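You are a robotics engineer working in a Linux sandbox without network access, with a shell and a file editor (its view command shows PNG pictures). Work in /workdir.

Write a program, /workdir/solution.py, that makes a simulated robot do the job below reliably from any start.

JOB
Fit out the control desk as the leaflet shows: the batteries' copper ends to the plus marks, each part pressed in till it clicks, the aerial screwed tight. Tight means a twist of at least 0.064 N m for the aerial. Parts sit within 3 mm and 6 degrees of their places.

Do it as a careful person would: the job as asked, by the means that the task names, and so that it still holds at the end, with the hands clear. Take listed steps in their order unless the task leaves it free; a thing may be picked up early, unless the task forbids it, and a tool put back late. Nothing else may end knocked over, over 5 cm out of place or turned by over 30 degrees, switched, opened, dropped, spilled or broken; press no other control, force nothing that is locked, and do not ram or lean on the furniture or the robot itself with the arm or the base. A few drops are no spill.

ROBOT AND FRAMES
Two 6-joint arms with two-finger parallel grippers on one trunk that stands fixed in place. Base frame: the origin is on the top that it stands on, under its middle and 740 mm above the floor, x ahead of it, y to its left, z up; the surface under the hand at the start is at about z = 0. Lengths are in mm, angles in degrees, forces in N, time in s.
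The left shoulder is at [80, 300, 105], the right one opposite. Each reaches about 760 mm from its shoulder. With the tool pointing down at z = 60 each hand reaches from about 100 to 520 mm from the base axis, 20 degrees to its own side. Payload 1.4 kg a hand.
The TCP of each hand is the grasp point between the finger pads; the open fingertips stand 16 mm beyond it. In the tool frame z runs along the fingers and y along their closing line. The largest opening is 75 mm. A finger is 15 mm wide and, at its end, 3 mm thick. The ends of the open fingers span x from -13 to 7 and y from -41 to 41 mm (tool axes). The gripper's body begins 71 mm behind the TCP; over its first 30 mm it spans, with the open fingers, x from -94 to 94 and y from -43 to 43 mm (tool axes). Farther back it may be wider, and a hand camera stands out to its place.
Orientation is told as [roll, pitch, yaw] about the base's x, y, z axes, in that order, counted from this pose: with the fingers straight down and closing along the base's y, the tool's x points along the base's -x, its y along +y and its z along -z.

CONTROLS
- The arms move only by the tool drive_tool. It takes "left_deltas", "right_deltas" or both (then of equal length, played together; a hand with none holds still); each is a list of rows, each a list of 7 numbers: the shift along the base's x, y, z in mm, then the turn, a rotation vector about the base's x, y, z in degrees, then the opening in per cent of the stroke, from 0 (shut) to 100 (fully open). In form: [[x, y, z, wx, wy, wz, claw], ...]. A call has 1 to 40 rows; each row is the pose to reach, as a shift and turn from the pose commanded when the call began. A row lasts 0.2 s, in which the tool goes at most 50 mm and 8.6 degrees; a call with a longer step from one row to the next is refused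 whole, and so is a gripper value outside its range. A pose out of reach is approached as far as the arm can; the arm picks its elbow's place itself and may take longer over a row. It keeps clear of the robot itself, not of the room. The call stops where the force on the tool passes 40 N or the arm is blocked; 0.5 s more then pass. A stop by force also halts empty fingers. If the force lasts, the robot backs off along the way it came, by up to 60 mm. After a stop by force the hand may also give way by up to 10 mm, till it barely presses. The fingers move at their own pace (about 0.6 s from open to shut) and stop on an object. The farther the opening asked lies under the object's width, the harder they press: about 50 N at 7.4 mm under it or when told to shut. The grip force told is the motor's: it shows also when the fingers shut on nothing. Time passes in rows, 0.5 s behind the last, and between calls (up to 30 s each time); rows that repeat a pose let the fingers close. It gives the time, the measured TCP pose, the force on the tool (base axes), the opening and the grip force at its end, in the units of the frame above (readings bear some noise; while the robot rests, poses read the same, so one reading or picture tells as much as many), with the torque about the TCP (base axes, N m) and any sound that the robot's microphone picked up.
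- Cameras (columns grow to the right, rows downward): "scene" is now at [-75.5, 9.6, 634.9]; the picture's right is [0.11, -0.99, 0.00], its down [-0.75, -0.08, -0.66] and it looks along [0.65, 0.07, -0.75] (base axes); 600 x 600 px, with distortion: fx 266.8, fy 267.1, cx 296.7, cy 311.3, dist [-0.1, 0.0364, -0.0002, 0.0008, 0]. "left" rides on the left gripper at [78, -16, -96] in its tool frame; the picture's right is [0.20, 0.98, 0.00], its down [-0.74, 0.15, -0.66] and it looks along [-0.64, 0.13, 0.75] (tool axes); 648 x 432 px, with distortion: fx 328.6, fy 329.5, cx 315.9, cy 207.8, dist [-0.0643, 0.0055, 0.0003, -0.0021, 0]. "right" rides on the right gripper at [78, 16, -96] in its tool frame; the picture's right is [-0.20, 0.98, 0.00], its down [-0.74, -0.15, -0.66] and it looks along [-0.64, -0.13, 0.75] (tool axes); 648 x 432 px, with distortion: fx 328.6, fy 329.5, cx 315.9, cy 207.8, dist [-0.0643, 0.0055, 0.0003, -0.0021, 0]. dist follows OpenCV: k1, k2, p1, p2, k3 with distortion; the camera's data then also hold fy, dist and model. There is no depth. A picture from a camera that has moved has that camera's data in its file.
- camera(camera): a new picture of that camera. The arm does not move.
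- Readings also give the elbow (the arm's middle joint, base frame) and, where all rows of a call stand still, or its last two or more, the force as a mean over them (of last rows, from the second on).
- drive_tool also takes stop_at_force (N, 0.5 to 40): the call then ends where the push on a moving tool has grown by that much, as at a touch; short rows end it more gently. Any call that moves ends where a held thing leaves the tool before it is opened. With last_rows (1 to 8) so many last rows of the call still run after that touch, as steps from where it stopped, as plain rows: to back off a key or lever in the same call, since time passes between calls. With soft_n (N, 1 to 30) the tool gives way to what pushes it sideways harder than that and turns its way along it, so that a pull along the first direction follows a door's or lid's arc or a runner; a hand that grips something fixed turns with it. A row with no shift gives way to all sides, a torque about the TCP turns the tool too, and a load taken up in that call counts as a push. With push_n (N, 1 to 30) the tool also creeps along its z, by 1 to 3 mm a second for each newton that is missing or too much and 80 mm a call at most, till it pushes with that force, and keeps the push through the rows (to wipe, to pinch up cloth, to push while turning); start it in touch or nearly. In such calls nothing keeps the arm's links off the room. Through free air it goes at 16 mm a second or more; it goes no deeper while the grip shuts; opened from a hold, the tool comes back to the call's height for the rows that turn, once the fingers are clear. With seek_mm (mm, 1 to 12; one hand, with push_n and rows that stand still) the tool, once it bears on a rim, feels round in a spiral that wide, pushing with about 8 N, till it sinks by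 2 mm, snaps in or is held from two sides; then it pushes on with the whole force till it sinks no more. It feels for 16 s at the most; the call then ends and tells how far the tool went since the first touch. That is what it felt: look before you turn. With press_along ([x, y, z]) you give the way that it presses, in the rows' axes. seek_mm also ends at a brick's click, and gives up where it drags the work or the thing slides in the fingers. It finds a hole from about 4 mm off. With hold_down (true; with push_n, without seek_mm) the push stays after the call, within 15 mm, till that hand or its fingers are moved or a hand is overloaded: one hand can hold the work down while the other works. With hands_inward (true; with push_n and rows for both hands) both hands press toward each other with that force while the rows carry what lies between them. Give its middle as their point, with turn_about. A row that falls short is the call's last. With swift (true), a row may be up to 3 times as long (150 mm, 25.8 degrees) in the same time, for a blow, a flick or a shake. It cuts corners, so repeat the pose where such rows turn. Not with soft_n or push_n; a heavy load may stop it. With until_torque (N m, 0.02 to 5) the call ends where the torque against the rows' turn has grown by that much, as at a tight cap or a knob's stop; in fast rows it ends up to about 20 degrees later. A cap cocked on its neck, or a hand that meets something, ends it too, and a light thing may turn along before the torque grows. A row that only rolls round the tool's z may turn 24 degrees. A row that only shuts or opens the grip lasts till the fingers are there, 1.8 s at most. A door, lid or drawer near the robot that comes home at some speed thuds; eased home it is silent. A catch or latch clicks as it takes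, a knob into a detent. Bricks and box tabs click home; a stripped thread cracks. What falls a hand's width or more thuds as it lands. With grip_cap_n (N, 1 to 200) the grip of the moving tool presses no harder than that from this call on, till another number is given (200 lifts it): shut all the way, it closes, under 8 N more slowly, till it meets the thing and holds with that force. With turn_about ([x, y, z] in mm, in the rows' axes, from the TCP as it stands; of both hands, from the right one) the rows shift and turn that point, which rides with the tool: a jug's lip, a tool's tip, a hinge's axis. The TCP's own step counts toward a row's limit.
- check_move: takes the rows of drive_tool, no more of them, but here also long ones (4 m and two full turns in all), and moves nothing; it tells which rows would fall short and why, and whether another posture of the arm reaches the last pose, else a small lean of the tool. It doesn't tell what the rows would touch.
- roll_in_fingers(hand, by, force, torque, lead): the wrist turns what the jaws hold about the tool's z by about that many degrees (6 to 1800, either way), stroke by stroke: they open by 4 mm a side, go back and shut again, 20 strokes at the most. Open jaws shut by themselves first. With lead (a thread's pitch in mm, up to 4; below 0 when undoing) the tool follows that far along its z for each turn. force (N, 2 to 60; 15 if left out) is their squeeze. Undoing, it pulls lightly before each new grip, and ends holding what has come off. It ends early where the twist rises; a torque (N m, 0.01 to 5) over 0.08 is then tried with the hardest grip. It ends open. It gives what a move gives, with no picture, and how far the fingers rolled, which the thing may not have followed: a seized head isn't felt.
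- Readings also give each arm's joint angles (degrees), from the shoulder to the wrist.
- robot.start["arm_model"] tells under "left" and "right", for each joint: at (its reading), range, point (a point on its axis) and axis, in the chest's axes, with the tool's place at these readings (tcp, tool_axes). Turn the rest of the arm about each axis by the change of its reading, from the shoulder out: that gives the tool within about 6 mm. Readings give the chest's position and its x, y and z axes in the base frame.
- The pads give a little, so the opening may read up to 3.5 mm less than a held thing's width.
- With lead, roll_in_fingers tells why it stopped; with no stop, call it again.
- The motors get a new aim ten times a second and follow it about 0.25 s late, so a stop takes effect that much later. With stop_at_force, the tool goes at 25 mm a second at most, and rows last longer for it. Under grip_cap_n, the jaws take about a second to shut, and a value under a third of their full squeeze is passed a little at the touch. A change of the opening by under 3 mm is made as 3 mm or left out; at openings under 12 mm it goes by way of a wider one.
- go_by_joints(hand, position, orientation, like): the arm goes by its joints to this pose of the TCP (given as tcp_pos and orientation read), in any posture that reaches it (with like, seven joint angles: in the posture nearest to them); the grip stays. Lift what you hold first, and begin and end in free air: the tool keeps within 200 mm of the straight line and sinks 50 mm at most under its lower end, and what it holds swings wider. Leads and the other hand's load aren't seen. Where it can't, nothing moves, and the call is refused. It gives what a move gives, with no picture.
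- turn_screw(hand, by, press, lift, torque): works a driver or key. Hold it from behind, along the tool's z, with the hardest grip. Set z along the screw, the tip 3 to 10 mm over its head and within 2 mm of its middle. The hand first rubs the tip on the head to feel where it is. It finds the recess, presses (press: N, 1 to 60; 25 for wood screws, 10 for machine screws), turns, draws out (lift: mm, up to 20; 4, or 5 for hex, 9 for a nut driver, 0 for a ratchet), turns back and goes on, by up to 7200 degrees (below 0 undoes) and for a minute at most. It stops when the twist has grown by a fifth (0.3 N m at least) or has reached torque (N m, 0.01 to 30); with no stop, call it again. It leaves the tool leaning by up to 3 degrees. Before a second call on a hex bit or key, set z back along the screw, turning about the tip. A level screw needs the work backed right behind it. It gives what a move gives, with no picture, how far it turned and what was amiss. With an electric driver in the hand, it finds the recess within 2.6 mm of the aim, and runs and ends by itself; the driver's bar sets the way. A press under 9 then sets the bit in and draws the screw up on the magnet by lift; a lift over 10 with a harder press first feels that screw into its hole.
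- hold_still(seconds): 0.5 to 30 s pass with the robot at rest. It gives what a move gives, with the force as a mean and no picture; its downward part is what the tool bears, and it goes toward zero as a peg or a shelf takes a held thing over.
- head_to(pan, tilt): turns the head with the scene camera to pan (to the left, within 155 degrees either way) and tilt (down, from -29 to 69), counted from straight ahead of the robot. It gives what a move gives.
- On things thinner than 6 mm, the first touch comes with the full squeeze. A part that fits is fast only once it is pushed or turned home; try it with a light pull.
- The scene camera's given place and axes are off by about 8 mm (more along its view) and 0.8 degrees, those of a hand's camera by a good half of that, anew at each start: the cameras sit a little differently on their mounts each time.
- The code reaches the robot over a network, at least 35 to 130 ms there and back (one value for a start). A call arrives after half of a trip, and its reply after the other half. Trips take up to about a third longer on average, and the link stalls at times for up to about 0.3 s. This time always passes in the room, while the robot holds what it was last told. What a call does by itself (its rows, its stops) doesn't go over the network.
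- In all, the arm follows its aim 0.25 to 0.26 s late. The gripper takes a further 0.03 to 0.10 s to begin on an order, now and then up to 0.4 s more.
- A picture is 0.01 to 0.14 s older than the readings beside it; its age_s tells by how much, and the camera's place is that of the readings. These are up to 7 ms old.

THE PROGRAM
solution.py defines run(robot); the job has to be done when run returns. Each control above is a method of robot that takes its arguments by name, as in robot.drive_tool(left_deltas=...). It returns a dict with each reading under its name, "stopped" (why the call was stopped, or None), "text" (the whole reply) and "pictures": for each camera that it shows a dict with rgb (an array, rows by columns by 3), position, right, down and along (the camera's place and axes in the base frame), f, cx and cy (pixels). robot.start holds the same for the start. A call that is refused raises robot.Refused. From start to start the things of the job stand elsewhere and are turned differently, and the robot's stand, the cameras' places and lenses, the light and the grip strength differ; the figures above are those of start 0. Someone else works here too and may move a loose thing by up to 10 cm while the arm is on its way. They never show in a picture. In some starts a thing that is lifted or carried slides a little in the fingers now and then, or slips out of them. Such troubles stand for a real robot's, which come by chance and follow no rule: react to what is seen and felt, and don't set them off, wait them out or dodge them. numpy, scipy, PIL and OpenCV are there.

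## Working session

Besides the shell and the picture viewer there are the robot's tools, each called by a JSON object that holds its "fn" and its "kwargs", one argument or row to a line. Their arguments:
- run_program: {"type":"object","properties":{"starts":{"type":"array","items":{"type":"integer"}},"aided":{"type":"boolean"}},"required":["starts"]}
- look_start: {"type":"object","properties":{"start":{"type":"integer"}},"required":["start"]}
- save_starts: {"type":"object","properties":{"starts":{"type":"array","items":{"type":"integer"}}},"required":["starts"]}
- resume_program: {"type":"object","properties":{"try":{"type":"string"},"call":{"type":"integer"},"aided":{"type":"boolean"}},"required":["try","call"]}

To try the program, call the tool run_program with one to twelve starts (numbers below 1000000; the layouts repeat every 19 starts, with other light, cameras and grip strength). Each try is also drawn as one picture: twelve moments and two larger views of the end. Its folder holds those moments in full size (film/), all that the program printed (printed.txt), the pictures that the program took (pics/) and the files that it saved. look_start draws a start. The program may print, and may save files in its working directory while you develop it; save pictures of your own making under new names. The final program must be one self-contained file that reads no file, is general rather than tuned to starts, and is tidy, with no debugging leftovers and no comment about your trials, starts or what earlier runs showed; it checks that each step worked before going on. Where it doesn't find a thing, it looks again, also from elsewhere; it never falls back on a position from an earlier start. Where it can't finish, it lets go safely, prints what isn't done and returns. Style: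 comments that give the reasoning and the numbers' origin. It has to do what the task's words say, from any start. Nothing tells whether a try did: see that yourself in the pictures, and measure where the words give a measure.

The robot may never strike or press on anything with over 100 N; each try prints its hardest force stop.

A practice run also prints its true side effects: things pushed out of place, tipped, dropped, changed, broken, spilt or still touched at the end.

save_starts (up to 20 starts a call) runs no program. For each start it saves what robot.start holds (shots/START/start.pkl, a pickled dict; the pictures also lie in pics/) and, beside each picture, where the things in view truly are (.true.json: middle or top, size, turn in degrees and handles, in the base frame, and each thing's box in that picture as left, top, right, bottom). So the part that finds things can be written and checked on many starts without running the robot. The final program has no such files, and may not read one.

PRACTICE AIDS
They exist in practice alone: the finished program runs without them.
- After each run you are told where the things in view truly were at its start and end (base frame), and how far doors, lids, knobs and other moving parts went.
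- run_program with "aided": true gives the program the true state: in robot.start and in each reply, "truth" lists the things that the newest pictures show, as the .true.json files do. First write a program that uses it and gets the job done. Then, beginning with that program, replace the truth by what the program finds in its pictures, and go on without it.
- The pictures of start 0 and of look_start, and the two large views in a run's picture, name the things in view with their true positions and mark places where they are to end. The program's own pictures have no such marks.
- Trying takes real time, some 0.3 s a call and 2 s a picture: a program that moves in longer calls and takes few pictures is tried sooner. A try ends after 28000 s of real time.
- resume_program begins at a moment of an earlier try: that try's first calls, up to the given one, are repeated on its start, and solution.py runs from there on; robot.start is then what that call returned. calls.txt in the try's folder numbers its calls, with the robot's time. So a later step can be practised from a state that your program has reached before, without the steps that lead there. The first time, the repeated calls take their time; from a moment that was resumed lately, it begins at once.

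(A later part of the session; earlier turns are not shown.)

{"fn": "run_program", "kwargs": {
  "starts": [97,104,106,100,105,88,89,90,91,92,93,94]
}}

```text
start 97: the program ran to its end; ended at 834 s after 600 calls; force stops 0; side effects: none; picture: runs/023_start97/film.png
truly, at the start (base frame, mm): control desk middle [306.0, 102.0, 35.0], turned -19.0 degrees; battery middle [255.0, 295.0, 16.0], turned 90.0 degrees; battery middle [301.0, 295.0, 16.0], turned -90.0 degrees; battery middle [365.0, 270.0, 16.0], turned 45.0 degrees; battery cover middle [397.0, -219.0, 20.0], turned 179.0 degrees; radio module middle [292.0, -171.0, 26.0], turned -75.0 degrees; trim knob middle [222.0, -95.0, 19.0], turned -147.0 degrees; arming plug middle [244.0, -143.0, 18.0], turned 94.0 degrees; joystick module middle [450.0, 298.0, 25.0], turned -30.0 degrees; joystick module middle [314.0, -87.0, 25.0], turned 150.0 degrees; aerial middle [350.0, 368.0, 55.0], turned -90.0 degrees; teal t-shirt middle [293.0, -411.0, 32.0], its own corners (two of the hem, then the upper outer ends) [[214.0, -415.0, 1.0], [286.0, -407.0, 1.0], [342.0, -509.0, 1.0], [238.0, -334.0, 1.0]], the middle of its top edge [377.0, -433.0, 5.0], 21% lying open; radio board middle [320.0, 90.0, 12.0], turned -90.0 degrees; control desk leaflet middle [592.0, 63.0, 133.0], turned -91.0 degrees; duster middle [281.0, 614.0, 18.0], its own corners [[375.0, 666.0, 5.0], [372.0, 579.0, 10.0], [190.0, 607.0, 1.0], [243.0, 700.0, 1.0]], 25% lying open
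truly, at the end (base frame, mm): control desk middle [306.0, 102.0, 35.0], turned -19.0 degrees; battery cover middle [300.0, 85.0, 52.0], turned 161.0 degrees; radio module middle [290.0, 156.0, 50.0], turned -19.0 degrees; trim knob middle [352.0, 133.0, 59.0], turned 58.0 degrees; arming plug middle [403.0, 116.0, 52.0], turned -115.0 degrees; joystick module middle [384.0, 57.0, 61.0], turned 162.0 degrees; joystick module middle [215.0, 113.0, 61.0], turned 72.0 degrees; aerial middle [234.0, 172.0, 96.0], turned -129.0 degrees; teal t-shirt middle [293.0, -411.0, 32.0], its own corners (two of the hem, then the upper outer ends) [[214.0, -415.0, 1.0], [286.0, -407.0, 1.0], [342.0, -509.0, 1.0], [238.0, -334.0, 1.0]], the middle of its top edge [377.0, -433.0, 5.0], 21% lying open; duster middle [281.0, 614.0, 18.0], its own corners [[375.0, 666.0, 5.0], [372.0, 579.0, 10.0], [190.0, 607.0, 1.0], [243.0, 700.0, 1.0]], 25% lying open
battery: the arm can't get that close to itself
joystick module: the joystick module can't be fitted as it lies in the fingers
The desk is fitted out.
t 834.1 cpu 140 pics 111

start 104: the program ran to its end; ended at 972 s after 703 calls; force stops 0; side effects: none; picture: runs/023_start104/film.png
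truly, at the start (base frame, mm): control desk middle [261.0, 36.0, 35.0], turned -110.0 degrees; battery middle [161.0, 321.0, 14.0], turned -179.0 degrees; battery middle [255.0, 245.0, 16.0], turned 90.0 degrees; battery middle [433.0, -7.0, 16.0], turned 88.0 degrees; battery middle [312.0, 240.0, 16.0], turned -12.0 degrees; battery cover middle [421.0, -210.0, 20.0], turned -88.0 degrees; radio module middle [290.0, -237.0, 22.0], turned -120.0 degrees; trim knob middle [212.0, -130.0, 19.0], turned -90.0 degrees; arming plug middle [207.0, -166.0, 18.0], turned 84.0 degrees; joystick module middle [401.0, 205.0, 25.0], turned -148.0 degrees; joystick module middle [269.0, -134.0, 25.0], turned 122.0 degrees; aerial middle [350.0, 318.0, 55.0], turned -90.0 degrees; teal t-shirt middle [293.0, -461.0, 32.0], its own corners (two of the hem, then the upper outer ends) [[214.0, -465.0, 1.0], [286.0, -457.0, 1.0], [342.0, -559.0, 1.0], [238.0, -384.0, 1.0]], the middle of its top edge [377.0, -483.0, 5.0], 21% lying open; radio board middle [320.0, 40.0, 12.0], turned -90.0 degrees; control desk leaflet middle [600.0, 77.0, 133.0], turned -92.0 degrees; duster middle [281.0, 564.0, 18.0], its own corners [[375.0, 616.0, 5.0], [372.0, 529.0, 10.0], [190.0, 557.0, 1.0], [243.0, 650.0, 1.0]], 25% lying open
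truly, at the end (base frame, mm): control desk middle [261.0, 36.0, 35.0], turned -110.0 degrees; battery cover middle [244.0, 42.0, 52.0], turned -110.0 degrees; radio module middle [315.0, 50.0, 50.0], turned -111.0 degrees; trim knob middle [290.0, -11.0, 59.0], turned -175.0 degrees; arming plug middle [272.0, -62.0, 52.0], turned -111.0 degrees; joystick module middle [213.0, -42.0, 62.0], turned 160.0 degrees; joystick module middle [275.0, 125.0, 62.0], turned -20.0 degrees; aerial middle [333.0, 105.0, 96.0], turned -15.0 degrees; teal t-shirt middle [293.0, -461.0, 32.0], its own corners (two of the hem, then the upper outer ends) [[214.0, -465.0, 1.0], [286.0, -457.0, 1.0], [342.0, -559.0, 1.0], [238.0, -384.0, 1.0]], the middle of its top edge [377.0, -483.0, 5.0], 21% lying open; duster middle [281.0, 564.0, 18.0], its own corners [[375.0, 616.0, 5.0], [372.0, 529.0, 10.0], [190.0, 557.0, 1.0], [243.0, 650.0, 1.0]], 25% lying open
battery: no battery is found that can be taken
battery: no battery is found that can be taken
The desk is fitted out.
t 971.9 cpu 177 pics 128

start 106: the program ran to its end; ended at 937 s after 649 calls; force stops 0; side effects: none; picture: runs/023_start106/film.png
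truly, at the start (base frame, mm): control desk middle [266.0, 74.0, 35.0], turned 3.0 degrees; battery middle [184.0, 303.0, 16.0], turned 163.0 degrees; battery middle [255.0, 386.0, 16.0], turned 165.0 degrees; battery middle [301.0, 345.0, 16.0], turned -90.0 degrees; battery middle [347.0, 345.0, 16.0], turned -90.0 degrees; battery cover middle [395.0, -82.0, 20.0], turned -87.0 degrees; radio module middle [292.0, -121.0, 26.0], turned -75.0 degrees; trim knob middle [208.0, -49.0, 19.0], turned 85.0 degrees; arming plug middle [240.0, -103.0, 18.0], turned 4.0 degrees; joystick module middle [451.0, 173.0, 25.0], turned 81.0 degrees; joystick module middle [304.0, 286.0, 25.0], turned 122.0 degrees; aerial middle [350.0, 418.0, 55.0], turned -90.0 degrees; teal t-shirt middle [293.0, -361.0, 32.0], its own corners (two of the hem, then the upper outer ends) [[214.0, -365.0, 1.0], [286.0, -357.0, 1.0], [342.0, -459.0, 1.0], [238.0, -284.0, 1.0]], the middle of its top edge [377.0, -383.0, 5.0], 21% lying open; radio board middle [320.0, 140.0, 12.0], turned -90.0 degrees; control desk leaflet middle [603.0, 251.0, 133.0], turned -90.0 degrees; duster middle [281.0, 664.0, 18.0], its own corners [[375.0, 716.0, 5.0], [372.0, 629.0, 10.0], [190.0, 657.0, 1.0], [243.0, 750.0, 1.0]], 25% lying open
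truly, at the end (base frame, mm): control desk middle [266.0, 74.0, 35.0], turned 3.0 degrees; battery cover middle [266.0, 56.0, 52.0], turned -177.0 degrees; radio module middle [231.0, 119.0, 50.0], turned 2.0 degrees; trim knob middle [297.0, 119.0, 59.0], turned 74.0 degrees; arming plug middle [351.0, 122.0, 52.0], turned -131.0 degrees; joystick module middle [355.0, 60.0, 62.0], turned -177.0 degrees; joystick module middle [177.0, 52.0, 61.0], turned 93.0 degrees; aerial middle [174.0, 113.0, 96.0], turned 137.0 degrees; teal t-shirt middle [293.0, -361.0, 32.0], its own corners (two of the hem, then the upper outer ends) [[214.0, -365.0, 1.0], [286.0, -357.0, 1.0], [342.0, -459.0, 1.0], [238.0, -284.0, 1.0]], the middle of its top edge [377.0, -383.0, 5.0], 21% lying open
battery: the arm can't get that close to itself
radio module: the radio module isn't as it was last seen
joystick module: the fingers don't get to their place
aerial: no aerial is found that can be taken
The desk is fitted out.
t 937.2 cpu 160 pics 120

start 100: the program ran to its end; ended at 982 s after 680 calls; force stops 0; side effects: none; picture: runs/023_start100/film.png
truly, at the start (base frame, mm): control desk middle [208.0, -41.0, 35.0], turned -33.0 degrees; battery middle [128.0, 152.0, 16.0], turned 28.0 degrees; battery middle [191.0, 239.0, 16.0], turned 116.0 degrees; battery middle [378.0, 77.0, 16.0], turned -101.0 degrees; battery middle [309.0, 148.0, 16.0], turned 43.0 degrees; battery cover middle [345.0, -282.0, 20.0], turned -87.0 degrees; radio module middle [242.0, -321.0, 26.0], turned -75.0 degrees; trim knob middle [162.0, -230.0, 19.0], turned -90.0 degrees; arming plug middle [171.0, -342.0, 18.0], turned 124.0 degrees; joystick module middle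 [399.0, -26.0, 25.0], turned -110.0 degrees; joystick module middle [396.0, -107.0, 25.0], turned 124.0 degrees; aerial middle [300.0, 218.0, 55.0], turned -90.0 degrees; duster middle [231.0, 464.0, 18.0], its own corners [[325.0, 516.0, 5.0], [322.0, 429.0, 10.0], [140.0, 457.0, 1.0], [193.0, 550.0, 1.0]], 25% lying open; radio board middle [270.0, -60.0, 12.0], turned -90.0 degrees; teal t-shirt middle [243.0, -561.0, 32.0], its own corners (two of the hem, then the upper outer ends) [[164.0, -565.0, 1.0], [236.0, -557.0, 1.0], [292.0, -659.0, 1.0], [188.0, -484.0, 1.0]], the middle of its top edge [327.0, -583.0, 5.0], 21% lying open; control desk leaflet middle [552.0, 5.0, 133.0], turned -91.0 degrees
truly, at the end (base frame, mm): control desk middle [208.0, -41.0, 35.0], turned -33.0 degrees; battery cover middle [198.0, -56.0, 52.0], turned -33.0 degrees; radio module middle [207.0, 16.0, 50.0], turned -34.0 degrees; trim knob middle [260.0, -23.0, 59.0], turned -25.0 degrees; arming plug middle [305.0, -53.0, 52.0], turned -144.0 degrees; joystick module middle [272.0, -105.0, 61.0], turned -124.0 degrees; joystick module middle [124.0, -7.0, 61.0], turned -124.0 degrees; aerial middle [157.0, 46.0, 96.0], turned 173.0 degrees; duster middle [231.0, 464.0, 18.0], its own corners [[325.0, 516.0, 5.0], [322.0, 429.0, 10.0], [140.0, 457.0, 1.0], [193.0, 550.0, 1.0]], 25% lying open; teal t-shirt middle [243.0, -561.0, 32.0], its own corners (two of the hem, then the upper outer ends) [[164.0, -565.0, 1.0], [236.0, -557.0, 1.0], [292.0, -659.0, 1.0], [188.0, -484.0, 1.0]], the middle of its top edge [327.0, -583.0, 5.0], 21% lying open
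battery: the arm can't get that close to itself
battery: the arm can't get that close to itself
battery: the arm can't get that close to itself
battery: the arm can't get that close to itself
arming plug: there is no room to take the arming plug that way
The desk is fitted out.
t 981.7 cpu 154 pics 129

start 105: the program ran to its end; ended at 933 s after 640 calls; force stops 0; side effects: none; picture: runs/023_start105/film.png
truly, at the start (base frame, mm): control desk middle [330.0, 40.0, 35.0], turned -90.0 degrees; battery middle [205.0, 317.0, 16.0], turned -150.0 degrees; battery middle [255.0, 245.0, 16.0], turned 90.0 degrees; battery middle [446.0, 81.0, 16.0], turned 48.0 degrees; battery middle [410.0, 256.0, 16.0], turned -42.0 degrees; battery cover middle [416.0, -245.0, 20.0], turned -101.0 degrees; radio module middle [278.0, -239.0, 22.0], turned -122.0 degrees; trim knob middle [212.0, -130.0, 19.0], turned -90.0 degrees; arming plug middle [234.0, -191.0, 18.0], turned 49.0 degrees; joystick module middle [438.0, 154.0, 25.0], turned 140.0 degrees; joystick module middle [450.0, 21.0, 25.0], turned -82.0 degrees; aerial middle [350.0, 318.0, 55.0], turned -90.0 degrees; teal t-shirt middle [293.0, -461.0, 32.0], its own corners (two of the hem, then the upper outer ends) [[214.0, -465.0, 1.0], [286.0, -457.0, 1.0], [342.0, -559.0, 1.0], [238.0, -384.0, 1.0]], the middle of its top edge [377.0, -483.0, 5.0], 21% lying open; radio board middle [320.0, 40.0, 12.0], turned -90.0 degrees; duster middle [281.0, 564.0, 18.0], its own corners [[375.0, 616.0, 5.0], [372.0, 529.0, 10.0], [190.0, 557.0, 1.0], [243.0, 650.0, 1.0]], 25% lying open; control desk leaflet middle [598.0, 54.0, 133.0], turned -88.0 degrees
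truly, at the end (base frame, mm): control desk middle [330.0, 40.0, 35.0], turned -90.0 degrees; battery cover middle [312.0, 40.0, 52.0], turned -90.0 degrees; radio module middle [376.0, 72.0, 50.0], turned -89.0 degrees; trim knob middle [374.0, 6.0, 59.0], turned -139.0 degrees; arming plug middle [374.0, -48.0, 52.0], turned -143.0 degrees; joystick module middle [312.0, -49.0, 61.0], turned 0.0 degrees; joystick module middle [311.0, 130.0, 62.0], turned -90.0 degrees; aerial middle [373.0, 130.0, 96.0], turned -145.0 degrees; teal t-shirt middle [293.0, -461.0, 32.0], its own corners (two of the hem, then the upper outer ends) [[214.0, -465.0, 1.0], [286.0, -457.0, 1.0], [342.0, -559.0, 1.0], [238.0, -384.0, 1.0]], the middle of its top edge [377.0, -483.0, 5.0], 21% lying open; duster middle [281.0, 564.0, 18.0], its own corners [[375.0, 616.0, 5.0], [372.0, 529.0, 10.0], [190.0, 557.0, 1.0], [243.0, 650.0, 1.0]], 25% lying open
The desk is fitted out.
t 932.8 cpu 172 pics 126

start 88: the program ran to its end; ended at 944 s after 650 calls; force stops 0; side effects: none; picture: runs/023_start88/film.png
truly, at the start (base frame, mm): control desk middle [330.0, 40.0, 35.0], turned -90.0 degrees; battery middle [155.0, 249.0, 12.0], turned -172.0 degrees; battery middle [60.0, 103.0, 7.0], turned 160.0 degrees; battery middle [281.0, 217.0, 16.0], turned 121.0 degrees; battery middle [436.0, -12.0, 16.0], turned -162.0 degrees; battery cover middle [439.0, -260.0, 20.0], turned 15.0 degrees; radio module middle [292.0, -221.0, 26.0], turned -75.0 degrees; trim knob middle [212.0, -130.0, 19.0], turned -90.0 degrees; arming plug middle [212.0, -210.0, 28.0], turned -90.0 degrees; joystick module middle [349.0, 201.0, 25.0], turned -16.0 degrees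; joystick module middle [290.0, -110.0, 25.0], turned 37.0 degrees; aerial middle [350.0, 318.0, 55.0], turned -90.0 degrees; teal t-shirt middle [293.0, -461.0, 32.0], its own corners (two of the hem, then the upper outer ends) [[214.0, -465.0, 1.0], [286.0, -457.0, 1.0], [342.0, -559.0, 1.0], [238.0, -384.0, 1.0]], the middle of its top edge [377.0, -483.0, 5.0], 21% lying open; control desk leaflet middle [592.0, 96.0, 133.0], turned -88.0 degrees; radio board middle [320.0, 40.0, 12.0], turned -90.0 degrees; duster middle [281.0, 564.0, 18.0], its own corners [[375.0, 616.0, 5.0], [372.0, 529.0, 10.0], [190.0, 557.0, 1.0], [243.0, 650.0, 1.0]], 25% lying open
truly, at the end (base frame, mm): control desk middle [330.0, 40.0, 35.0], turned -90.0 degrees; battery cover middle [312.0, 40.0, 52.0], turned 90.0 degrees; radio module middle [376.0, 73.0, 50.0], turned -90.0 degrees; trim knob middle [374.0, 7.0, 59.0], turned -120.0 degrees; arming plug middle [374.0, -47.0, 52.0], turned -113.0 degrees; joystick module middle [312.0, -48.0, 61.0], turned 1.0 degrees; joystick module middle [312.0, 130.0, 62.0], turned -90.0 degrees; aerial middle [373.0, 131.0, 96.0], turned -111.0 degrees; teal t-shirt middle [293.0, -461.0, 32.0], its own corners (two of the hem, then the upper outer ends) [[214.0, -465.0, 1.0], [286.0, -457.0, 1.0], [342.0, -559.0, 1.0], [238.0, -384.0, 1.0]], the middle of its top edge [377.0, -483.0, 5.0], 21% lying open; duster middle [281.0, 564.0, 18.0], its own corners [[375.0, 616.0, 5.0], [372.0, 529.0, 10.0], [190.0, 557.0, 1.0], [243.0, 650.0, 1.0]], 25% lying open
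battery: the battery isn't as it was last seen
The desk is fitted out.
t 944.3 cpu 149 pics 122

start 89: the program ran to its end; ended at 1131 s after 765 calls; force stops 0; side effects: none; picture: runs/023_start89/film.png
truly, at the start (base frame, mm): control desk middle [294.0, -78.0, 35.0], turned -89.0 degrees; battery middle [67.0, 163.0, 7.0], turned -165.0 degrees; battery middle [256.0, 169.0, 16.0], turned 90.0 degrees; battery middle [406.0, 156.0, 16.0], turned -106.0 degrees; battery middle [354.0, 109.0, 16.0], turned -14.0 degrees; battery cover middle [395.0, -282.0, 20.0], turned -87.0 degrees; radio module middle [296.0, -292.0, 22.0], turned 59.0 degrees; trim knob middle [221.0, -271.0, 19.0], turned 25.0 degrees; arming plug middle [212.0, -310.0, 28.0], turned -90.0 degrees; joystick module middle [449.0, -34.0, 25.0], turned 158.0 degrees; joystick module middle [414.0, -184.0, 25.0], turned -11.0 degrees; aerial middle [350.0, 218.0, 55.0], turned -90.0 degrees; duster middle [281.0, 464.0, 18.0], its own corners [[375.0, 516.0, 5.0], [372.0, 429.0, 10.0], [190.0, 457.0, 1.0], [243.0, 550.0, 1.0]], 25% lying open; radio board middle [320.0, -60.0, 12.0], turned -90.0 degrees; teal t-shirt middle [293.0, -561.0, 32.0], its own corners (two of the hem, then the upper outer ends) [[214.0, -565.0, 1.0], [286.0, -557.0, 1.0], [342.0, -659.0, 1.0], [238.0, -484.0, 1.0]], the middle of its top edge [377.0, -583.0, 5.0], 21% lying open; control desk leaflet middle [604.0, -53.0, 133.0], turned -89.0 degrees
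truly, at the end (base frame, mm): control desk middle [294.0, -78.0, 35.0], turned -89.0 degrees; battery cover middle [276.0, -78.0, 52.0], turned -89.0 degrees; radio module middle [340.0, -45.0, 50.0], turned -89.0 degrees; trim knob middle [339.0, -111.0, 59.0], turned -55.0 degrees; arming plug middle [339.0, -165.0, 52.0], turned 69.0 degrees; joystick module middle [275.0, 11.0, 61.0], turned 91.0 degrees; joystick module middle [277.0, -167.0, 62.0], turned -89.0 degrees; aerial middle [337.0, 13.0, 96.0], turned -3.0 degrees; duster middle [281.0, 464.0, 18.0], its own corners [[375.0, 516.0, 5.0], [372.0, 429.0, 10.0], [190.0, 457.0, 1.0], [243.0, 550.0, 1.0]], 25% lying open; teal t-shirt middle [293.0, -561.0, 32.0], its own corners (two of the hem, then the upper outer ends) [[214.0, -565.0, 1.0], [286.0, -557.0, 1.0], [342.0, -659.0, 1.0], [238.0, -484.0, 1.0]], the middle of its top edge [377.0, -583.0, 5.0], 21% lying open
battery: the battery isn't as it was last seen
battery: the battery isn't as it was last seen
radio module: the radio module isn't as it was last seen
radio module: the radio module isn't as it was last seen
radio module: the arm can't get that close to itself
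radio module: the arm can't get that close to itself
joystick module: the arm can't get that close to itself
The desk is fitted out.
t 1131.2 cpu 201 pics 146

start 90: the program ran to its end; ended at 1017 s after 741 calls; force stops 0; side effects: none; picture: runs/023_start90/film.png
truly, at the start (base frame, mm): control desk middle [214.0, -59.0, 35.0], turned -46.0 degrees; battery middle [142.0, 207.0, 16.0], turned 121.0 degrees; battery middle [133.0, 95.0, 16.0], turned 5.0 degrees; battery middle [352.0, 143.0, 16.0], turned 89.0 degrees; battery middle [297.0, 145.0, 16.0], turned -90.0 degrees; battery cover middle [373.0, -364.0, 20.0], turned 37.0 degrees; radio module middle [215.0, -327.0, 22.0], turned 164.0 degrees; trim knob middle [161.0, -243.0, 19.0], turned -52.0 degrees; arming plug middle [162.0, -310.0, 28.0], turned -90.0 degrees; joystick module middle [403.0, -125.0, 25.0], turned -44.0 degrees; joystick module middle [249.0, -232.0, 25.0], turned 176.0 degrees; aerial middle [300.0, 218.0, 55.0], turned -90.0 degrees; duster middle [231.0, 464.0, 18.0], its own corners [[325.0, 516.0, 5.0], [322.0, 429.0, 10.0], [140.0, 457.0, 1.0], [193.0, 550.0, 1.0]], 25% lying open; control desk leaflet middle [550.0, -64.0, 133.0], turned -88.0 degrees; radio board middle [270.0, -60.0, 12.0], turned -90.0 degrees; teal t-shirt middle [243.0, -561.0, 32.0], its own corners (two of the hem, then the upper outer ends) [[164.0, -565.0, 1.0], [236.0, -557.0, 1.0], [292.0, -659.0, 1.0], [188.0, -484.0, 1.0]], the middle of its top edge [327.0, -583.0, 5.0], 21% lying open
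truly, at the end (base frame, mm): control desk middle [214.0, -59.0, 35.0], turned -47.0 degrees; battery cover middle [201.0, -71.0, 52.0], turned -47.0 degrees; radio module middle [225.0, -4.0, 51.0], turned -47.0 degrees; trim knob middle [270.0, -53.0, 59.0], turned 7.0 degrees; arming plug middle [307.0, -92.0, 52.0], turned 2.0 degrees; joystick module middle [262.0, -136.0, 61.0], turned -137.0 degrees; joystick module middle [140.0, -7.0, 62.0], turned 43.0 degrees; aerial middle [184.0, 37.0, 96.0], turned -45.0 degrees; duster middle [231.0, 464.0, 18.0], its own corners [[325.0, 516.0, 5.0], [322.0, 429.0, 10.0], [140.0, 457.0, 1.0], [193.0, 550.0, 1.0]], 25% lying open; teal t-shirt middle [243.0, -561.0, 32.0], its own corners (two of the hem, then the upper outer ends) [[164.0, -565.0, 1.0], [236.0, -557.0, 1.0], [292.0, -659.0, 1.0], [188.0, -484.0, 1.0]], the middle of its top edge [327.0, -583.0, 5.0], 21% lying open
arming plug: the arm can't get that close to itself
joystick module: the arm can't get that close to itself
joystick module: no clear way for the right arm
joystick module: no clear way for the right arm
The desk is fitted out.
t 1016.7 cpu 185 pics 135

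start 91: the program ran to its end; ended at 1131 s after 849 calls; force stops 0; side effects: none; picture: runs/023_start91/film.png
truly, at the start (base frame, mm): control desk middle [282.0, 32.0, 35.0], turned -64.0 degrees; battery middle [196.0, 320.0, 16.0], turned -60.0 degrees; battery middle [255.0, 245.0, 16.0], turned 90.0 degrees; battery middle [501.0, 149.0, 7.0], turned 92.0 degrees; battery middle [469.0, 241.0, 16.0], turned -91.0 degrees; battery cover middle [405.0, -263.0, 20.0], turned 40.0 degrees; radio module middle [292.0, -221.0, 26.0], turned -75.0 degrees; trim knob middle [223.0, -154.0, 19.0], turned 144.0 degrees; arming plug middle [239.0, -222.0, 18.0], turned 136.0 degrees; joystick module middle [393.0, 250.0, 25.0], turned -74.0 degrees; joystick module middle [455.0, -50.0, 25.0], turned 17.0 degrees; aerial middle [350.0, 318.0, 55.0], turned -90.0 degrees; teal t-shirt middle [293.0, -461.0, 32.0], its own corners (two of the hem, then the upper outer ends) [[214.0, -465.0, 1.0], [286.0, -457.0, 1.0], [342.0, -559.0, 1.0], [238.0, -384.0, 1.0]], the middle of its top edge [377.0, -483.0, 5.0], 21% lying open; control desk leaflet middle [605.0, 91.0, 133.0], turned -88.0 degrees; radio board middle [320.0, 40.0, 12.0], turned -90.0 degrees; duster middle [281.0, 564.0, 18.0], its own corners [[375.0, 616.0, 5.0], [372.0, 529.0, 10.0], [190.0, 557.0, 1.0], [243.0, 650.0, 1.0]], 25% lying open
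truly, at the end (base frame, mm): control desk middle [282.0, 32.0, 35.0], turned -64.0 degrees; battery cover middle [265.0, 24.0, 52.0], turned 116.0 degrees; radio module middle [309.0, 80.0, 50.0], turned -65.0 degrees; trim knob middle [336.0, 20.0, 59.0], turned 134.0 degrees; arming plug middle [359.0, -29.0, 52.0], turned -133.0 degrees; joystick module middle [304.0, -56.0, 62.0], turned -154.0 degrees; joystick module middle [227.0, 104.0, 62.0], turned -64.0 degrees; aerial middle [282.0, 132.0, 96.0], turned 153.0 degrees; teal t-shirt middle [293.0, -461.0, 32.0], its own corners (two of the hem, then the upper outer ends) [[214.0, -465.0, 1.0], [286.0, -457.0, 1.0], [342.0, -559.0, 1.0], [238.0, -384.0, 1.0]], the middle of its top edge [377.0, -483.0, 5.0], 21% lying open; duster middle [281.0, 564.0, 18.0], its own corners [[375.0, 616.0, 5.0], [372.0, 529.0, 10.0], [190.0, 557.0, 1.0], [243.0, 650.0, 1.0]], 25% lying open
battery: the fingers don't get to their place
arming plug: the arming plug doesn't go into its socket
The desk is fitted out.
t 1131.2 cpu 190 pics 153

start 92: the program ran to its end; ended at 611 s after 352 calls; force stops 0; side effects: none; picture: runs/023_start92/film.png
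truly, at the start (base frame, mm): control desk middle [289.0, 115.0, 35.0], turned 28.0 degrees; battery middle [127.0, 471.0, 7.0], turned 134.0 degrees; battery middle [246.0, 375.0, 16.0], turned -132.0 degrees; battery middle [456.0, 337.0, 16.0], turned 127.0 degrees; battery middle [468.0, 190.0, 16.0], turned -77.0 degrees; battery cover middle [417.0, -158.0, 20.0], turned 2.0 degrees; radio module middle [286.0, -87.0, 22.0], turned 106.0 degrees; trim knob middle [212.0, -30.0, 19.0], turned -90.0 degrees; arming plug middle [212.0, -110.0, 28.0], turned -90.0 degrees; joystick module middle [333.0, 289.0, 25.0], turned 175.0 degrees; joystick module middle [353.0, -62.0, 25.0], turned 148.0 degrees; aerial middle [350.0, 418.0, 55.0], turned -90.0 degrees; teal t-shirt middle [293.0, -361.0, 32.0], its own corners (two of the hem, then the upper outer ends) [[214.0, -365.0, 1.0], [286.0, -357.0, 1.0], [342.0, -459.0, 1.0], [238.0, -284.0, 1.0]], the middle of its top edge [377.0, -383.0, 5.0], 21% lying open; radio board middle [320.0, 140.0, 12.0], turned -90.0 degrees; control desk leaflet middle [608.0, 89.0, 133.0], turned -90.0 degrees; duster middle [281.0, 664.0, 18.0], its own corners [[375.0, 716.0, 5.0], [372.0, 629.0, 10.0], [190.0, 657.0, 1.0], [243.0, 750.0, 1.0]], 25% lying open
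truly, at the end (base frame, mm): control desk middle [289.0, 115.0, 35.0], turned 28.0 degrees; battery cover middle [298.0, 99.0, 52.0], turned 29.0 degrees; radio module middle [242.0, 410.0, 26.0], turned -123.0 degrees; trim knob middle [212.0, -30.0, 19.0], turned -90.0 degrees; arming plug middle [212.0, -110.0, 28.0], turned -90.0 degrees; joystick module middle [333.0, 289.0, 25.0], turned 175.0 degrees; joystick module middle [353.0, -62.0, 25.0], turned 148.0 degrees; aerial middle [350.0, 418.0, 55.0], turned -90.0 degrees; teal t-shirt middle [293.0, -361.0, 32.0], its own corners (two of the hem, then the upper outer ends) [[214.0, -365.0, 1.0], [286.0, -357.0, 1.0], [342.0, -459.0, 1.0], [238.0, -284.0, 1.0]], the middle of its top edge [377.0, -383.0, 5.0], 21% lying open
battery: the battery can't be fitted as it lies in the fingers
radio module: no radio module is found that can be taken
radio module: no radio module is found that can be taken
radio module: no radio module is found that can be taken
radio module: no radio module is found that can be taken
radio module: no radio module is found that can be taken
radio module: no radio module is found that can be taken
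radio module: no radio module is found that can be taken
radio module: no radio module is found that can be taken
radio module: no radio module is found that can be taken
radio module: no radio module is found that can be taken
radio module: no radio module is found that can be taken
radio module: no radio module is found that can be taken
radio module: no radio module is found that can be taken
radio module: no radio module is found that can be taken
radio module: no radio module is found that can be taken
Not fitted: radio module, trim knob, arming plug, joystick module, joystick module, aerial
t 610.6 cpu 144 pics 87

start 93: the program ran to its end; ended at 907 s after 589 calls; force stops 0; side effects: none; picture: runs/023_start93/film.png
truly, at the start (base frame, mm): control desk middle [271.0, 16.0, 35.0], turned -12.0 degrees; battery middle [206.0, 319.0, 16.0], turned -26.0 degrees; battery middle [248.0, 245.0, 16.0], turned 91.0 degrees; battery middle [294.0, 246.0, 16.0], turned -89.0 degrees; battery middle [287.0, 187.0, 16.0], turned 167.0 degrees; battery cover middle [404.0, -272.0, 19.0], turned -2.0 degrees; radio module middle [276.0, -223.0, 22.0], turned 127.0 degrees; trim knob middle [212.0, -131.0, 19.0], turned -89.0 degrees; arming plug middle [214.0, -211.0, 28.0], turned -89.0 degrees; joystick module middle [384.0, 169.0, 25.0], turned 76.0 degrees; joystick module middle [273.0, -117.0, 25.0], turned 137.0 degrees; aerial middle [341.0, 319.0, 55.0], turned -89.0 degrees; teal t-shirt middle [293.0, -461.0, 32.0], its own corners (two of the hem, then the upper outer ends) [[214.0, -465.0, 1.0], [286.0, -457.0, 1.0], [342.0, -559.0, 1.0], [238.0, -384.0, 1.0]], the middle of its top edge [377.0, -483.0, 5.0], 21% lying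 open; radio board middle [317.0, 41.0, 12.0], turned -89.0 degrees; duster middle [281.0, 564.0, 18.0], its own corners [[375.0, 616.0, 5.0], [372.0, 529.0, 10.0], [190.0, 557.0, 1.0], [243.0, 650.0, 1.0]], 25% lying open; control desk leaflet middle [601.0, 7.0, 133.0], turned -94.0 degrees
truly, at the end (base frame, mm): control desk middle [271.0, 16.0, 35.0], turned -12.0 degrees; battery cover middle [268.0, -1.0, 52.0], turned -12.0 degrees; radio module middle [249.0, 68.0, 50.0], turned -12.0 degrees; trim knob middle [314.0, 52.0, 59.0], turned -62.0 degrees; arming plug middle [367.0, 41.0, 52.0], turned -43.0 degrees; joystick module middle [181.0, 17.0, 61.0], turned 167.0 degrees; joystick module middle [354.0, -19.0, 62.0], turned 168.0 degrees; aerial middle [192.0, 78.0, 96.0], turned -146.0 degrees; teal t-shirt middle [293.0, -461.0, 32.0], its own corners (two of the hem, then the upper outer ends) [[214.0, -465.0, 1.0], [286.0, -457.0, 1.0], [342.0, -559.0, 1.0], [238.0, -384.0, 1.0]], the middle of its top edge [377.0, -483.0, 5.0], 21% lying open; duster middle [281.0, 564.0, 18.0], its own corners [[375.0, 616.0, 5.0], [372.0, 529.0, 10.0], [190.0, 557.0, 1.0], [243.0, 650.0, 1.0]], 25% lying open
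The desk is fitted out.
t 907.2 cpu 162 pics 112

start 94: the program ran to its end; ended at 349 s after 210 calls; force stops 0; side effects: none; picture: runs/023_start94/film.png
truly, at the start (base frame, mm): control desk middle [325.0, -58.0, 35.0], turned -90.0 degrees; battery middle [107.0, 151.0, 7.0], turned -59.0 degrees; battery middle [251.0, 147.0, 16.0], turned 90.0 degrees; battery middle [367.0, 92.0, 16.0], turned 170.0 degrees; battery middle [369.0, 153.0, 16.0], turned -117.0 degrees; battery cover middle [389.0, -281.0, 20.0], turned -87.0 degrees; radio module middle [296.0, -305.0, 22.0], turned 110.0 degrees; trim knob middle [230.0, -276.0, 19.0], turned -13.0 degrees; arming plug middle [217.0, -338.0, 18.0], turned -83.0 degrees; joystick module middle [440.0, 93.0, 25.0], turned 54.0 degrees; joystick module middle [279.0, -243.0, 37.0], turned -102.0 degrees; aerial middle [346.0, 220.0, 55.0], turned -90.0 degrees; duster middle [281.0, 464.0, 18.0], its own corners [[375.0, 516.0, 5.0], [372.0, 429.0, 10.0], [190.0, 457.0, 1.0], [243.0, 550.0, 1.0]], 25% lying open; radio board middle [315.0, -58.0, 12.0], turned -90.0 degrees; teal t-shirt middle [293.0, -561.0, 32.0], its own corners (two of the hem, then the upper outer ends) [[214.0, -565.0, 1.0], [286.0, -557.0, 1.0], [342.0, -659.0, 1.0], [238.0, -484.0, 1.0]], the middle of its top edge [377.0, -583.0, 5.0], 21% lying open; control desk leaflet middle [605.0, -52.0, 133.0], turned -93.0 degrees
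truly, at the end (base frame, mm): control desk middle [325.0, -58.0, 35.0], turned -90.0 degrees; battery middle [37.0, 188.0, 7.0], turned -179.0 degrees; battery middle [290.0, -30.0, 33.0], turned -90.0 degrees; battery middle [323.0, -86.0, 32.0], turned -90.0 degrees; battery middle [324.0, -30.0, 32.0], turned -90.0 degrees; battery cover middle [389.0, -281.0, 20.0], turned -87.0 degrees; radio module middle [296.0, -305.0, 22.0], turned 110.0 degrees; trim knob middle [230.0, -276.0, 19.0], turned -13.0 degrees; arming plug middle [217.0, -338.0, 18.0], turned -83.0 degrees; joystick module middle [440.0, 93.0, 25.0], turned 54.0 degrees; joystick module middle [279.0, -243.0, 37.0], turned -102.0 degrees; aerial middle [346.0, 220.0, 55.0], turned -90.0 degrees; duster middle [281.0, 464.0, 18.0], its own corners [[375.0, 516.0, 5.0], [372.0, 429.0, 10.0], [190.0, 457.0, 1.0], [243.0, 550.0, 1.0]], 25% lying open; teal t-shirt middle [293.0, -561.0, 32.0], its own corners (two of the hem, then the upper outer ends) [[214.0, -565.0, 1.0], [286.0, -557.0, 1.0], [342.0, -659.0, 1.0], [238.0, -484.0, 1.0]], the middle of its top edge [377.0, -583.0, 5.0], 21% lying open
battery: the battery isn't as it was last seen
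battery: the battery isn't as it was last seen
battery: the arm can't get that close to itself
battery: the arm can't get that close to itself
battery: no clear way for the left arm
battery: the arm can't get that close to itself
battery: no clear way for the left arm
battery: no clear way for the left arm
battery: no clear way for the left arm
battery: no clear way for the left arm
battery: no clear way for the left arm
battery: no clear way for the left arm
battery: no clear way for the left arm
battery: no clear way for the left arm
battery: no clear way for the left arm
battery: no clear way for the left arm
battery: no clear way for the left arm
battery: no clear way for the left arm
battery: no clear way for the left arm
battery: no clear way for the left arm
battery: no clear way for the left arm
Not fitted: battery, battery cover, radio module, trim knob, arming plug, joystick module, joystick module, aerial
t 343.5 cpu 258 pics 46
```

```bash
cd /workdir/dev; awk '/PLAN radio/{f=1} f' ../runs/023_start92/dev.txt | cut -c1-190 | head -90
```

```text
PLAN radio module [291.4 -86.7  21.8] left 7 103.78 True
  #257 drive r 15r [  89.6 -392.1  247.6  -46.9  -68.3   16.   100. ] t 395.0 [ 283.8 -404.2  409.3] [  0.2 -59.5 -25.2] [-1.8 -1.2 -5.6] 75.0
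  #258 drive l 24r [  39.1 -441.5 -302.   105.    53.2 -118.3   68.3] t 400.7 [322.  -39.3 109.4] [   8.9   28.4 -139.4] [ 1.2 -3.9  0.8] 50.8
  #259 drive l 3r [-64.2 -47.4 -42.5  12.8   0.4 -19.7  68.3] t 401.9 [256.4 -84.4  67.8] [  -4.8   33.9 -166.2] [ 1.2  8.2 -1. ] 50.8
  #260 pic 56 left
    doubt trim knob [223.4 -26.6  21.3] 0.29 0.83
    found trim knob [219.7 -30.5  20.5] up [-0.  0.  1.] 0.85 ['trim knob']
   hover radio module [293.4 -89.4  21.3] moved [2.7 3.5] cost 18.23 score 0.53 rise 0.61
  #261 drive l 1r [ 0.9  0.4 -1.  -3.1 -1.3 -1.  68.3] t 403.9 [257.8 -83.1  60.1] [  -2.2   34.4 -165.4] [ 0.5 -3.5 -0.3] 50.8
  #262 drive l 2r [ 11.2   2.3 -16.8  -0.    0.1  -0.   68.3] t 404.9 [269.5 -83.3  50.2] [  -0.7   34.1 -164.9] [-0.5  0.5  1.5] 50.8
  #263 drive l 2r [ 4.9  1.4 -7.5  0.1 -0.1 -0.1 68.3] t 405.9 [273.8 -80.5  40.9] [  -0.7   34.  -164.9] [-0.2 -3.3  1.8] 50.8
  #264 drive l 2r [ 5.3  0.4 -6.3  0.3 -0.2 -0.1 68.3] t 406.9 [279.4 -79.2  36.2] [  -1.4   34.7 -165.5] [-1.1  5.4  0.3] 50.8
  #265 drive l 2r [ 4.8  0.4 -8.2 -0.2  0.2 -0.  68.3] t 407.9 [284.2 -81.3  29.5] [  -0.9   34.6 -165.2] [-0.4  0.5  0.1] 50.8
    ease miss [ 0.   2.1 -1.9  0.1  0.2 -0.1]
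  #266 drive l 1r [0. 0. 0. 0. 0. 0. 0.] t 409.4 [284.5 -81.1  29.5] [  -0.9   34.8 -165.4] [-0.5 -2.1  0.8] 42.8
  #267 drive l 6r [-0.9 -1.6 38.3 -0.4 -0.3  0.1  0. ] t 411.1 [284.3 -80.5  58.7] [  -1.8   34.8 -166. ] [-0.1 -0.3 -2. ] 42.8
  #268 pic 57 left
   load [ 1.6 -0.4  1.2  0.8 -0.7 -0.9] support 0.8 w 42.8 moved
  #269 check l 27r [ -39.2  487.6  -21.9 -108.6   14.5  102.4    0. ] t None !! every row is in reach
  #270 drive l 26r [ -39.1  487.9   13.1 -108.6   14.5  102.4    0. ] t 418.2 [244.5 404.7  77.4] [ -2.8 -54.7 -27.5] [ 1.4 -0.6  1.6] 42.8
  #271 pic 58 left
   load [-0.3  0.   0.2 -0.  -0.   0.1] support 0.77 w 42.8 moved
  #272 drive l 4r [ -0.4  -0.1 -27.   -0.    0.1   0.    0. ] t 420.6 [244.  405.4  51. ] [ -2.3 -54.7 -28. ] [-0.4 -0.1  0.8] 42.8
  #273 drive l 1r [ 0.   0.  -2.5  0.   0.   0.   0. ] t 421.4 [244.6 406.3  47.8] [ -2.1 -54.7 -28.2] [ 0.4 -0.1  1. ] 42.8
  #274 drive l 1r [ 0.   0.  -2.5  0.   0.   0.   0. ] t 422.2 [244.9 406.4  44.9] [ -1.9 -54.7 -28.4] [-0.2 -0.2  0.4] 42.8
  #275 drive l 1r [ 0.   0.  -2.5  0.   0.   0.   0. ] t 423.1 [244.3 406.   42. ] [ -2.1 -54.7 -28.1] [-0.2  0.1  1.1] 42.8
  #276 drive l 1r [ 0.   0.  -2.5  0.   0.   0.   0. ] t 423.9 [244.3 406.2  42. ] [ -2.1 -54.7 -28.1] [-1.4 -1.   1.9] 42.8
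  #277 drive l 1r [ 0.   0.  -2.5  0.   0.   0.   0. ] t 424.6 [244.3 406.3  42. ] [ -2.2 -55.  -27.9] [-0.3 -0.5  4.3] 42.8
   down [-0.8  0.1 -0.6  0.  -0.1  0.1] as planned
  #278 drive l 1r [-0.9 -0.1  4.   0.  -0.1  0.1  0. ] t 425.4 [243.6 405.5  42.2] [ -2.5 -55.1 -27.7] [ 0.5 -0.7  0.3] 42.8
  #279 drive l 1r [ 0.   0.   0.   0.   0.   0.  69.7] t 426.4 [243.4 405.9  42. ] [ -2.5 -55.1 -27.7] [ 0.6 -0.8  0.7] 52.8
  #280 drive l 5r [-29.3  17.4  28.8  -0.1  -0.7   0.3  69.7] t 428.0 [217.  422.6  71.5] [ -2.  -55.9 -27.9] [ 0.1 -1.9 -1.8] 52.8
  #281 pic 59 left
    found radio module [254.8 410.4  25.2] up [-0. -0. -1.] 0.45 ['radio module']
  #282 drive l 15r [ 44.9   5.   84.6  67.6  42.2 -54.9 100. ] t 433.8 [259.8 429.1 154.6] [ -4.7  20.2 -92.7] [-0.2 -0.5 -0.2] 74.8
  #283 pic 60 left
  #284 drive l 21r [-72.9 -20.9 -24.   -5.7 -26.2 161.8 100. ] t 440.1 [186.6 408.7 130.1] [-5.   1.6 71.5] [ 2.4 -0.7  2.6] 74.8
  #285 drive l 14r [ 13.1  80.2  27.4 -25.1  -6.3 105.8 100. ] t 443.4 [200.7 487.  157.4] [   3.5   22.2 -179.3] [ 0.  -1.5 -2. ] 74.8
  #286 pic 61 left
    found radio module [255.6 410.4  25.5] up [-0.  0. -1.] 0.48 ['radio module']
SETBACK no radio module is found that can be taken
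  #287 drive l 1r [  0.   0.   0.  -0.   0.  -0. 100.] t 445.9 [200.7 487.  157.4] [   3.4   22.2 -179.4] [ 0.7  0.2 -0.4] 74.8
  #288 pic 62 left
    found radio module [255.5 410.3  25. ] up [-0.  0. -1.] 0.46 ['radio module']
  #289 drive l 21r [  48.4  -27.9  -17.1   29.2    4.  -160.7  100. ] t 452.5 [249.3 459.8 140.9] [ 2.8  1.8 17.8] [2.4 3.  1.4] 74.8
  #290 drive l 14r [ 151.3  -28.7   13.5    6.3   22.4 -106.9  100. ] t 455.9 [399.5 431.2 155.1] [ -4.4  20.3 -91.9] [-4.2  0.5 -2. ] 74.8
  #291 pic 63 left
    found radio module [255.3 410.8  25.6] up [-0.  0. -1.] 0.54 ['radio module']
SETBACK no radio module is found that can be taken
  #292 drive l 1r [  0.   0.   0.   0.  -0.   0. 100.] t 458.6 [399.4 431.3 155.1] [ -4.4  20.3 -91.9] [-0.4 -1.1  0.2] 74.8
  #293 pic 64 left
    found radio module [255.  410.9  25.4] up [-0.  0. -1.] 0.54 ['radio module']
  #294 drive l 21r [-174.8   15.2  -12.7   -5.1  -25.8  162.   100. ] t 464.9 [226.5 447.7 141.8] [-4.4  1.9 71.6] [ 1.3 -0.7  1.2] 74.8
  #295 drive l 14r [-24.9  41.3  16.4 -24.4  -6.2 105.8 100. ] t 468.4 [200.7 488.9 158.3] [   3.3   22.1 -179.9] [-0.1  3.5  1.8] 74.8
  #296 pic 65 left
SETBACK no radio module is found that can be taken
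  #297 drive l 1r [  0.   0.   0.   0.   0.  -0. 100.] t 470.4 [200.2 489.2 158.2] [   3.4   22.1 -179.7] [0.5 1.5 0.6] 74.8
  #298 pic 66 left
    found radio module [255.9 410.2  25.2] up [-0.  0. -1.] 0.48 ['radio module']
  #299 drive l 21r [  48.4  -27.9  -17.1   29.2    4.  -160.7  100. ] t 477.0 [246.6 459.6 141.6] [ 2.8  2.  18.2] [-3.7 -2.8 -3.4] 74.8
  #300 drive l 14r [ 151.3  -28.7   13.5    6.3   22.4 -106.9  100. ] t 480.4 [397.6 429.1 154.3] [ -4.3  20.4 -91.8] [1.1 1.2 1. ] 74.8
  #301 pic 67 left
    found radio module [255.1 411.   26. ] up [-0.  0. -1.] 0.54 ['radio module']
SETBACK no radio module is found that can be taken
  #302 drive l 1r [  0.   0.   0.   0.  -0.   0. 100.] t 482.8 [397.6 429.2 154.4] [ -4.3  20.4 -91.7] [-0.1 -0.4 -1. ] 74.8
  #303 pic 68 left
    found radio module [255.1 410.8  25.9] up [-0.  0. -1.] 0.54 ['radio module']
  #304 drive l 21r [-174.8   15.2  -12.7   -5.1  -25.8  162.   100. ] t 489.8 [225.1 447.  140.8] [-4.5  2.4 71.3] [-0.7 -0.4 -2.9] 74.8
  #305 drive l 14r [-24.9  41.3  16.4 -24.4  -6.2 105.8 100. ] t 493.2 [200.  487.4 157.7] [   3.4   22.2 -179.6] [1.1 1.9 2. ] 74.8
  #306 pic 69 left
SETBACK no radio module is found that can be taken
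  #307 drive l 1r [  0.   0.   0.   0.   0.  -0. 100.] t 495.5 [200.  487.3 157.7] [   3.4   22.2 -179.6] [0.9 0.5 0.1] 74.8
  #308 pic 70 left
    found radio module [255.6 410.5  25.8] up [-0.  0. -1.] 0.5 ['radio module']
  #309 drive l 21r [  48.4  -27.9  -17.1   29.2    4.  -160.7  100. ] t 502.1 [247.3 457.8 141.8] [ 2.8  1.9 17.8] [-2.4 -0.4 -1.4] 74.8
  #310 drive l 14r [ 151.3  -28.7   13.5    6.3   22.4 -106.9  100. ] t 505.4 [397.6 432.4 154.6] [ -4.2  20.2 -91.7] [0.1 1.7 0. ] 74.8
  #311 pic 71 left
    found radio module [255.5 411.1  25.6] up [-0.  0. -1.] 0.55 ['radio module']
SETBACK no radio module is found that can be taken
  #312 drive l 1r [  0.   0.   0.   0.  -0.   0. 100.] t 508.1 [397.5 432.5 154.5] [ -4.3  20.2 -91.6] [-1.2  0.5  0.8] 74.8
  #313 pic 72 left
    found radio module [255.  410.8  25.4] up [-0.  0. -1.] 0.55 ['radio module']
  #314 drive l 21r [-174.8   15.2  -12.7   -5.1  -25.8  162.   100. ] t 514.4 [224.5 446.6 141.9] [-4.5  2.3 71.2] [0.8 0.2 0.7] 74.8
  #315 drive l 14r [-24.9  41.3  16.4 -24.4  -6.2 105.8 100. ] t 517.8 [200.2 488.1 158.7] [   3.2   22.2 -179.6] [-0.1  2.8  0.5] 74.8
  #316 pic 73 left
SETBACK no radio module is found that can be taken
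  #317 drive l 1r [  0.   0.   0.   0.   0.  -0. 100.] t 520.4 [200.2 488.  158.6] [   3.2   22.1 -179.7] [ 0.7  0.7 -0.1] 74.8
  #318 pic 74 left
    found radio module [255.4 410.6  25.6] up [-0.  0. -1.] 0.51 ['radio module']
  #319 drive l 21r [  48.4  -27.9  -17.1   29.2    4.  -160.7  100. ] t 526.7 [246.8 458.7 142.2] [ 2.8  1.9 17.9] [-3.7 -2.2 -2.6] 74.8
```

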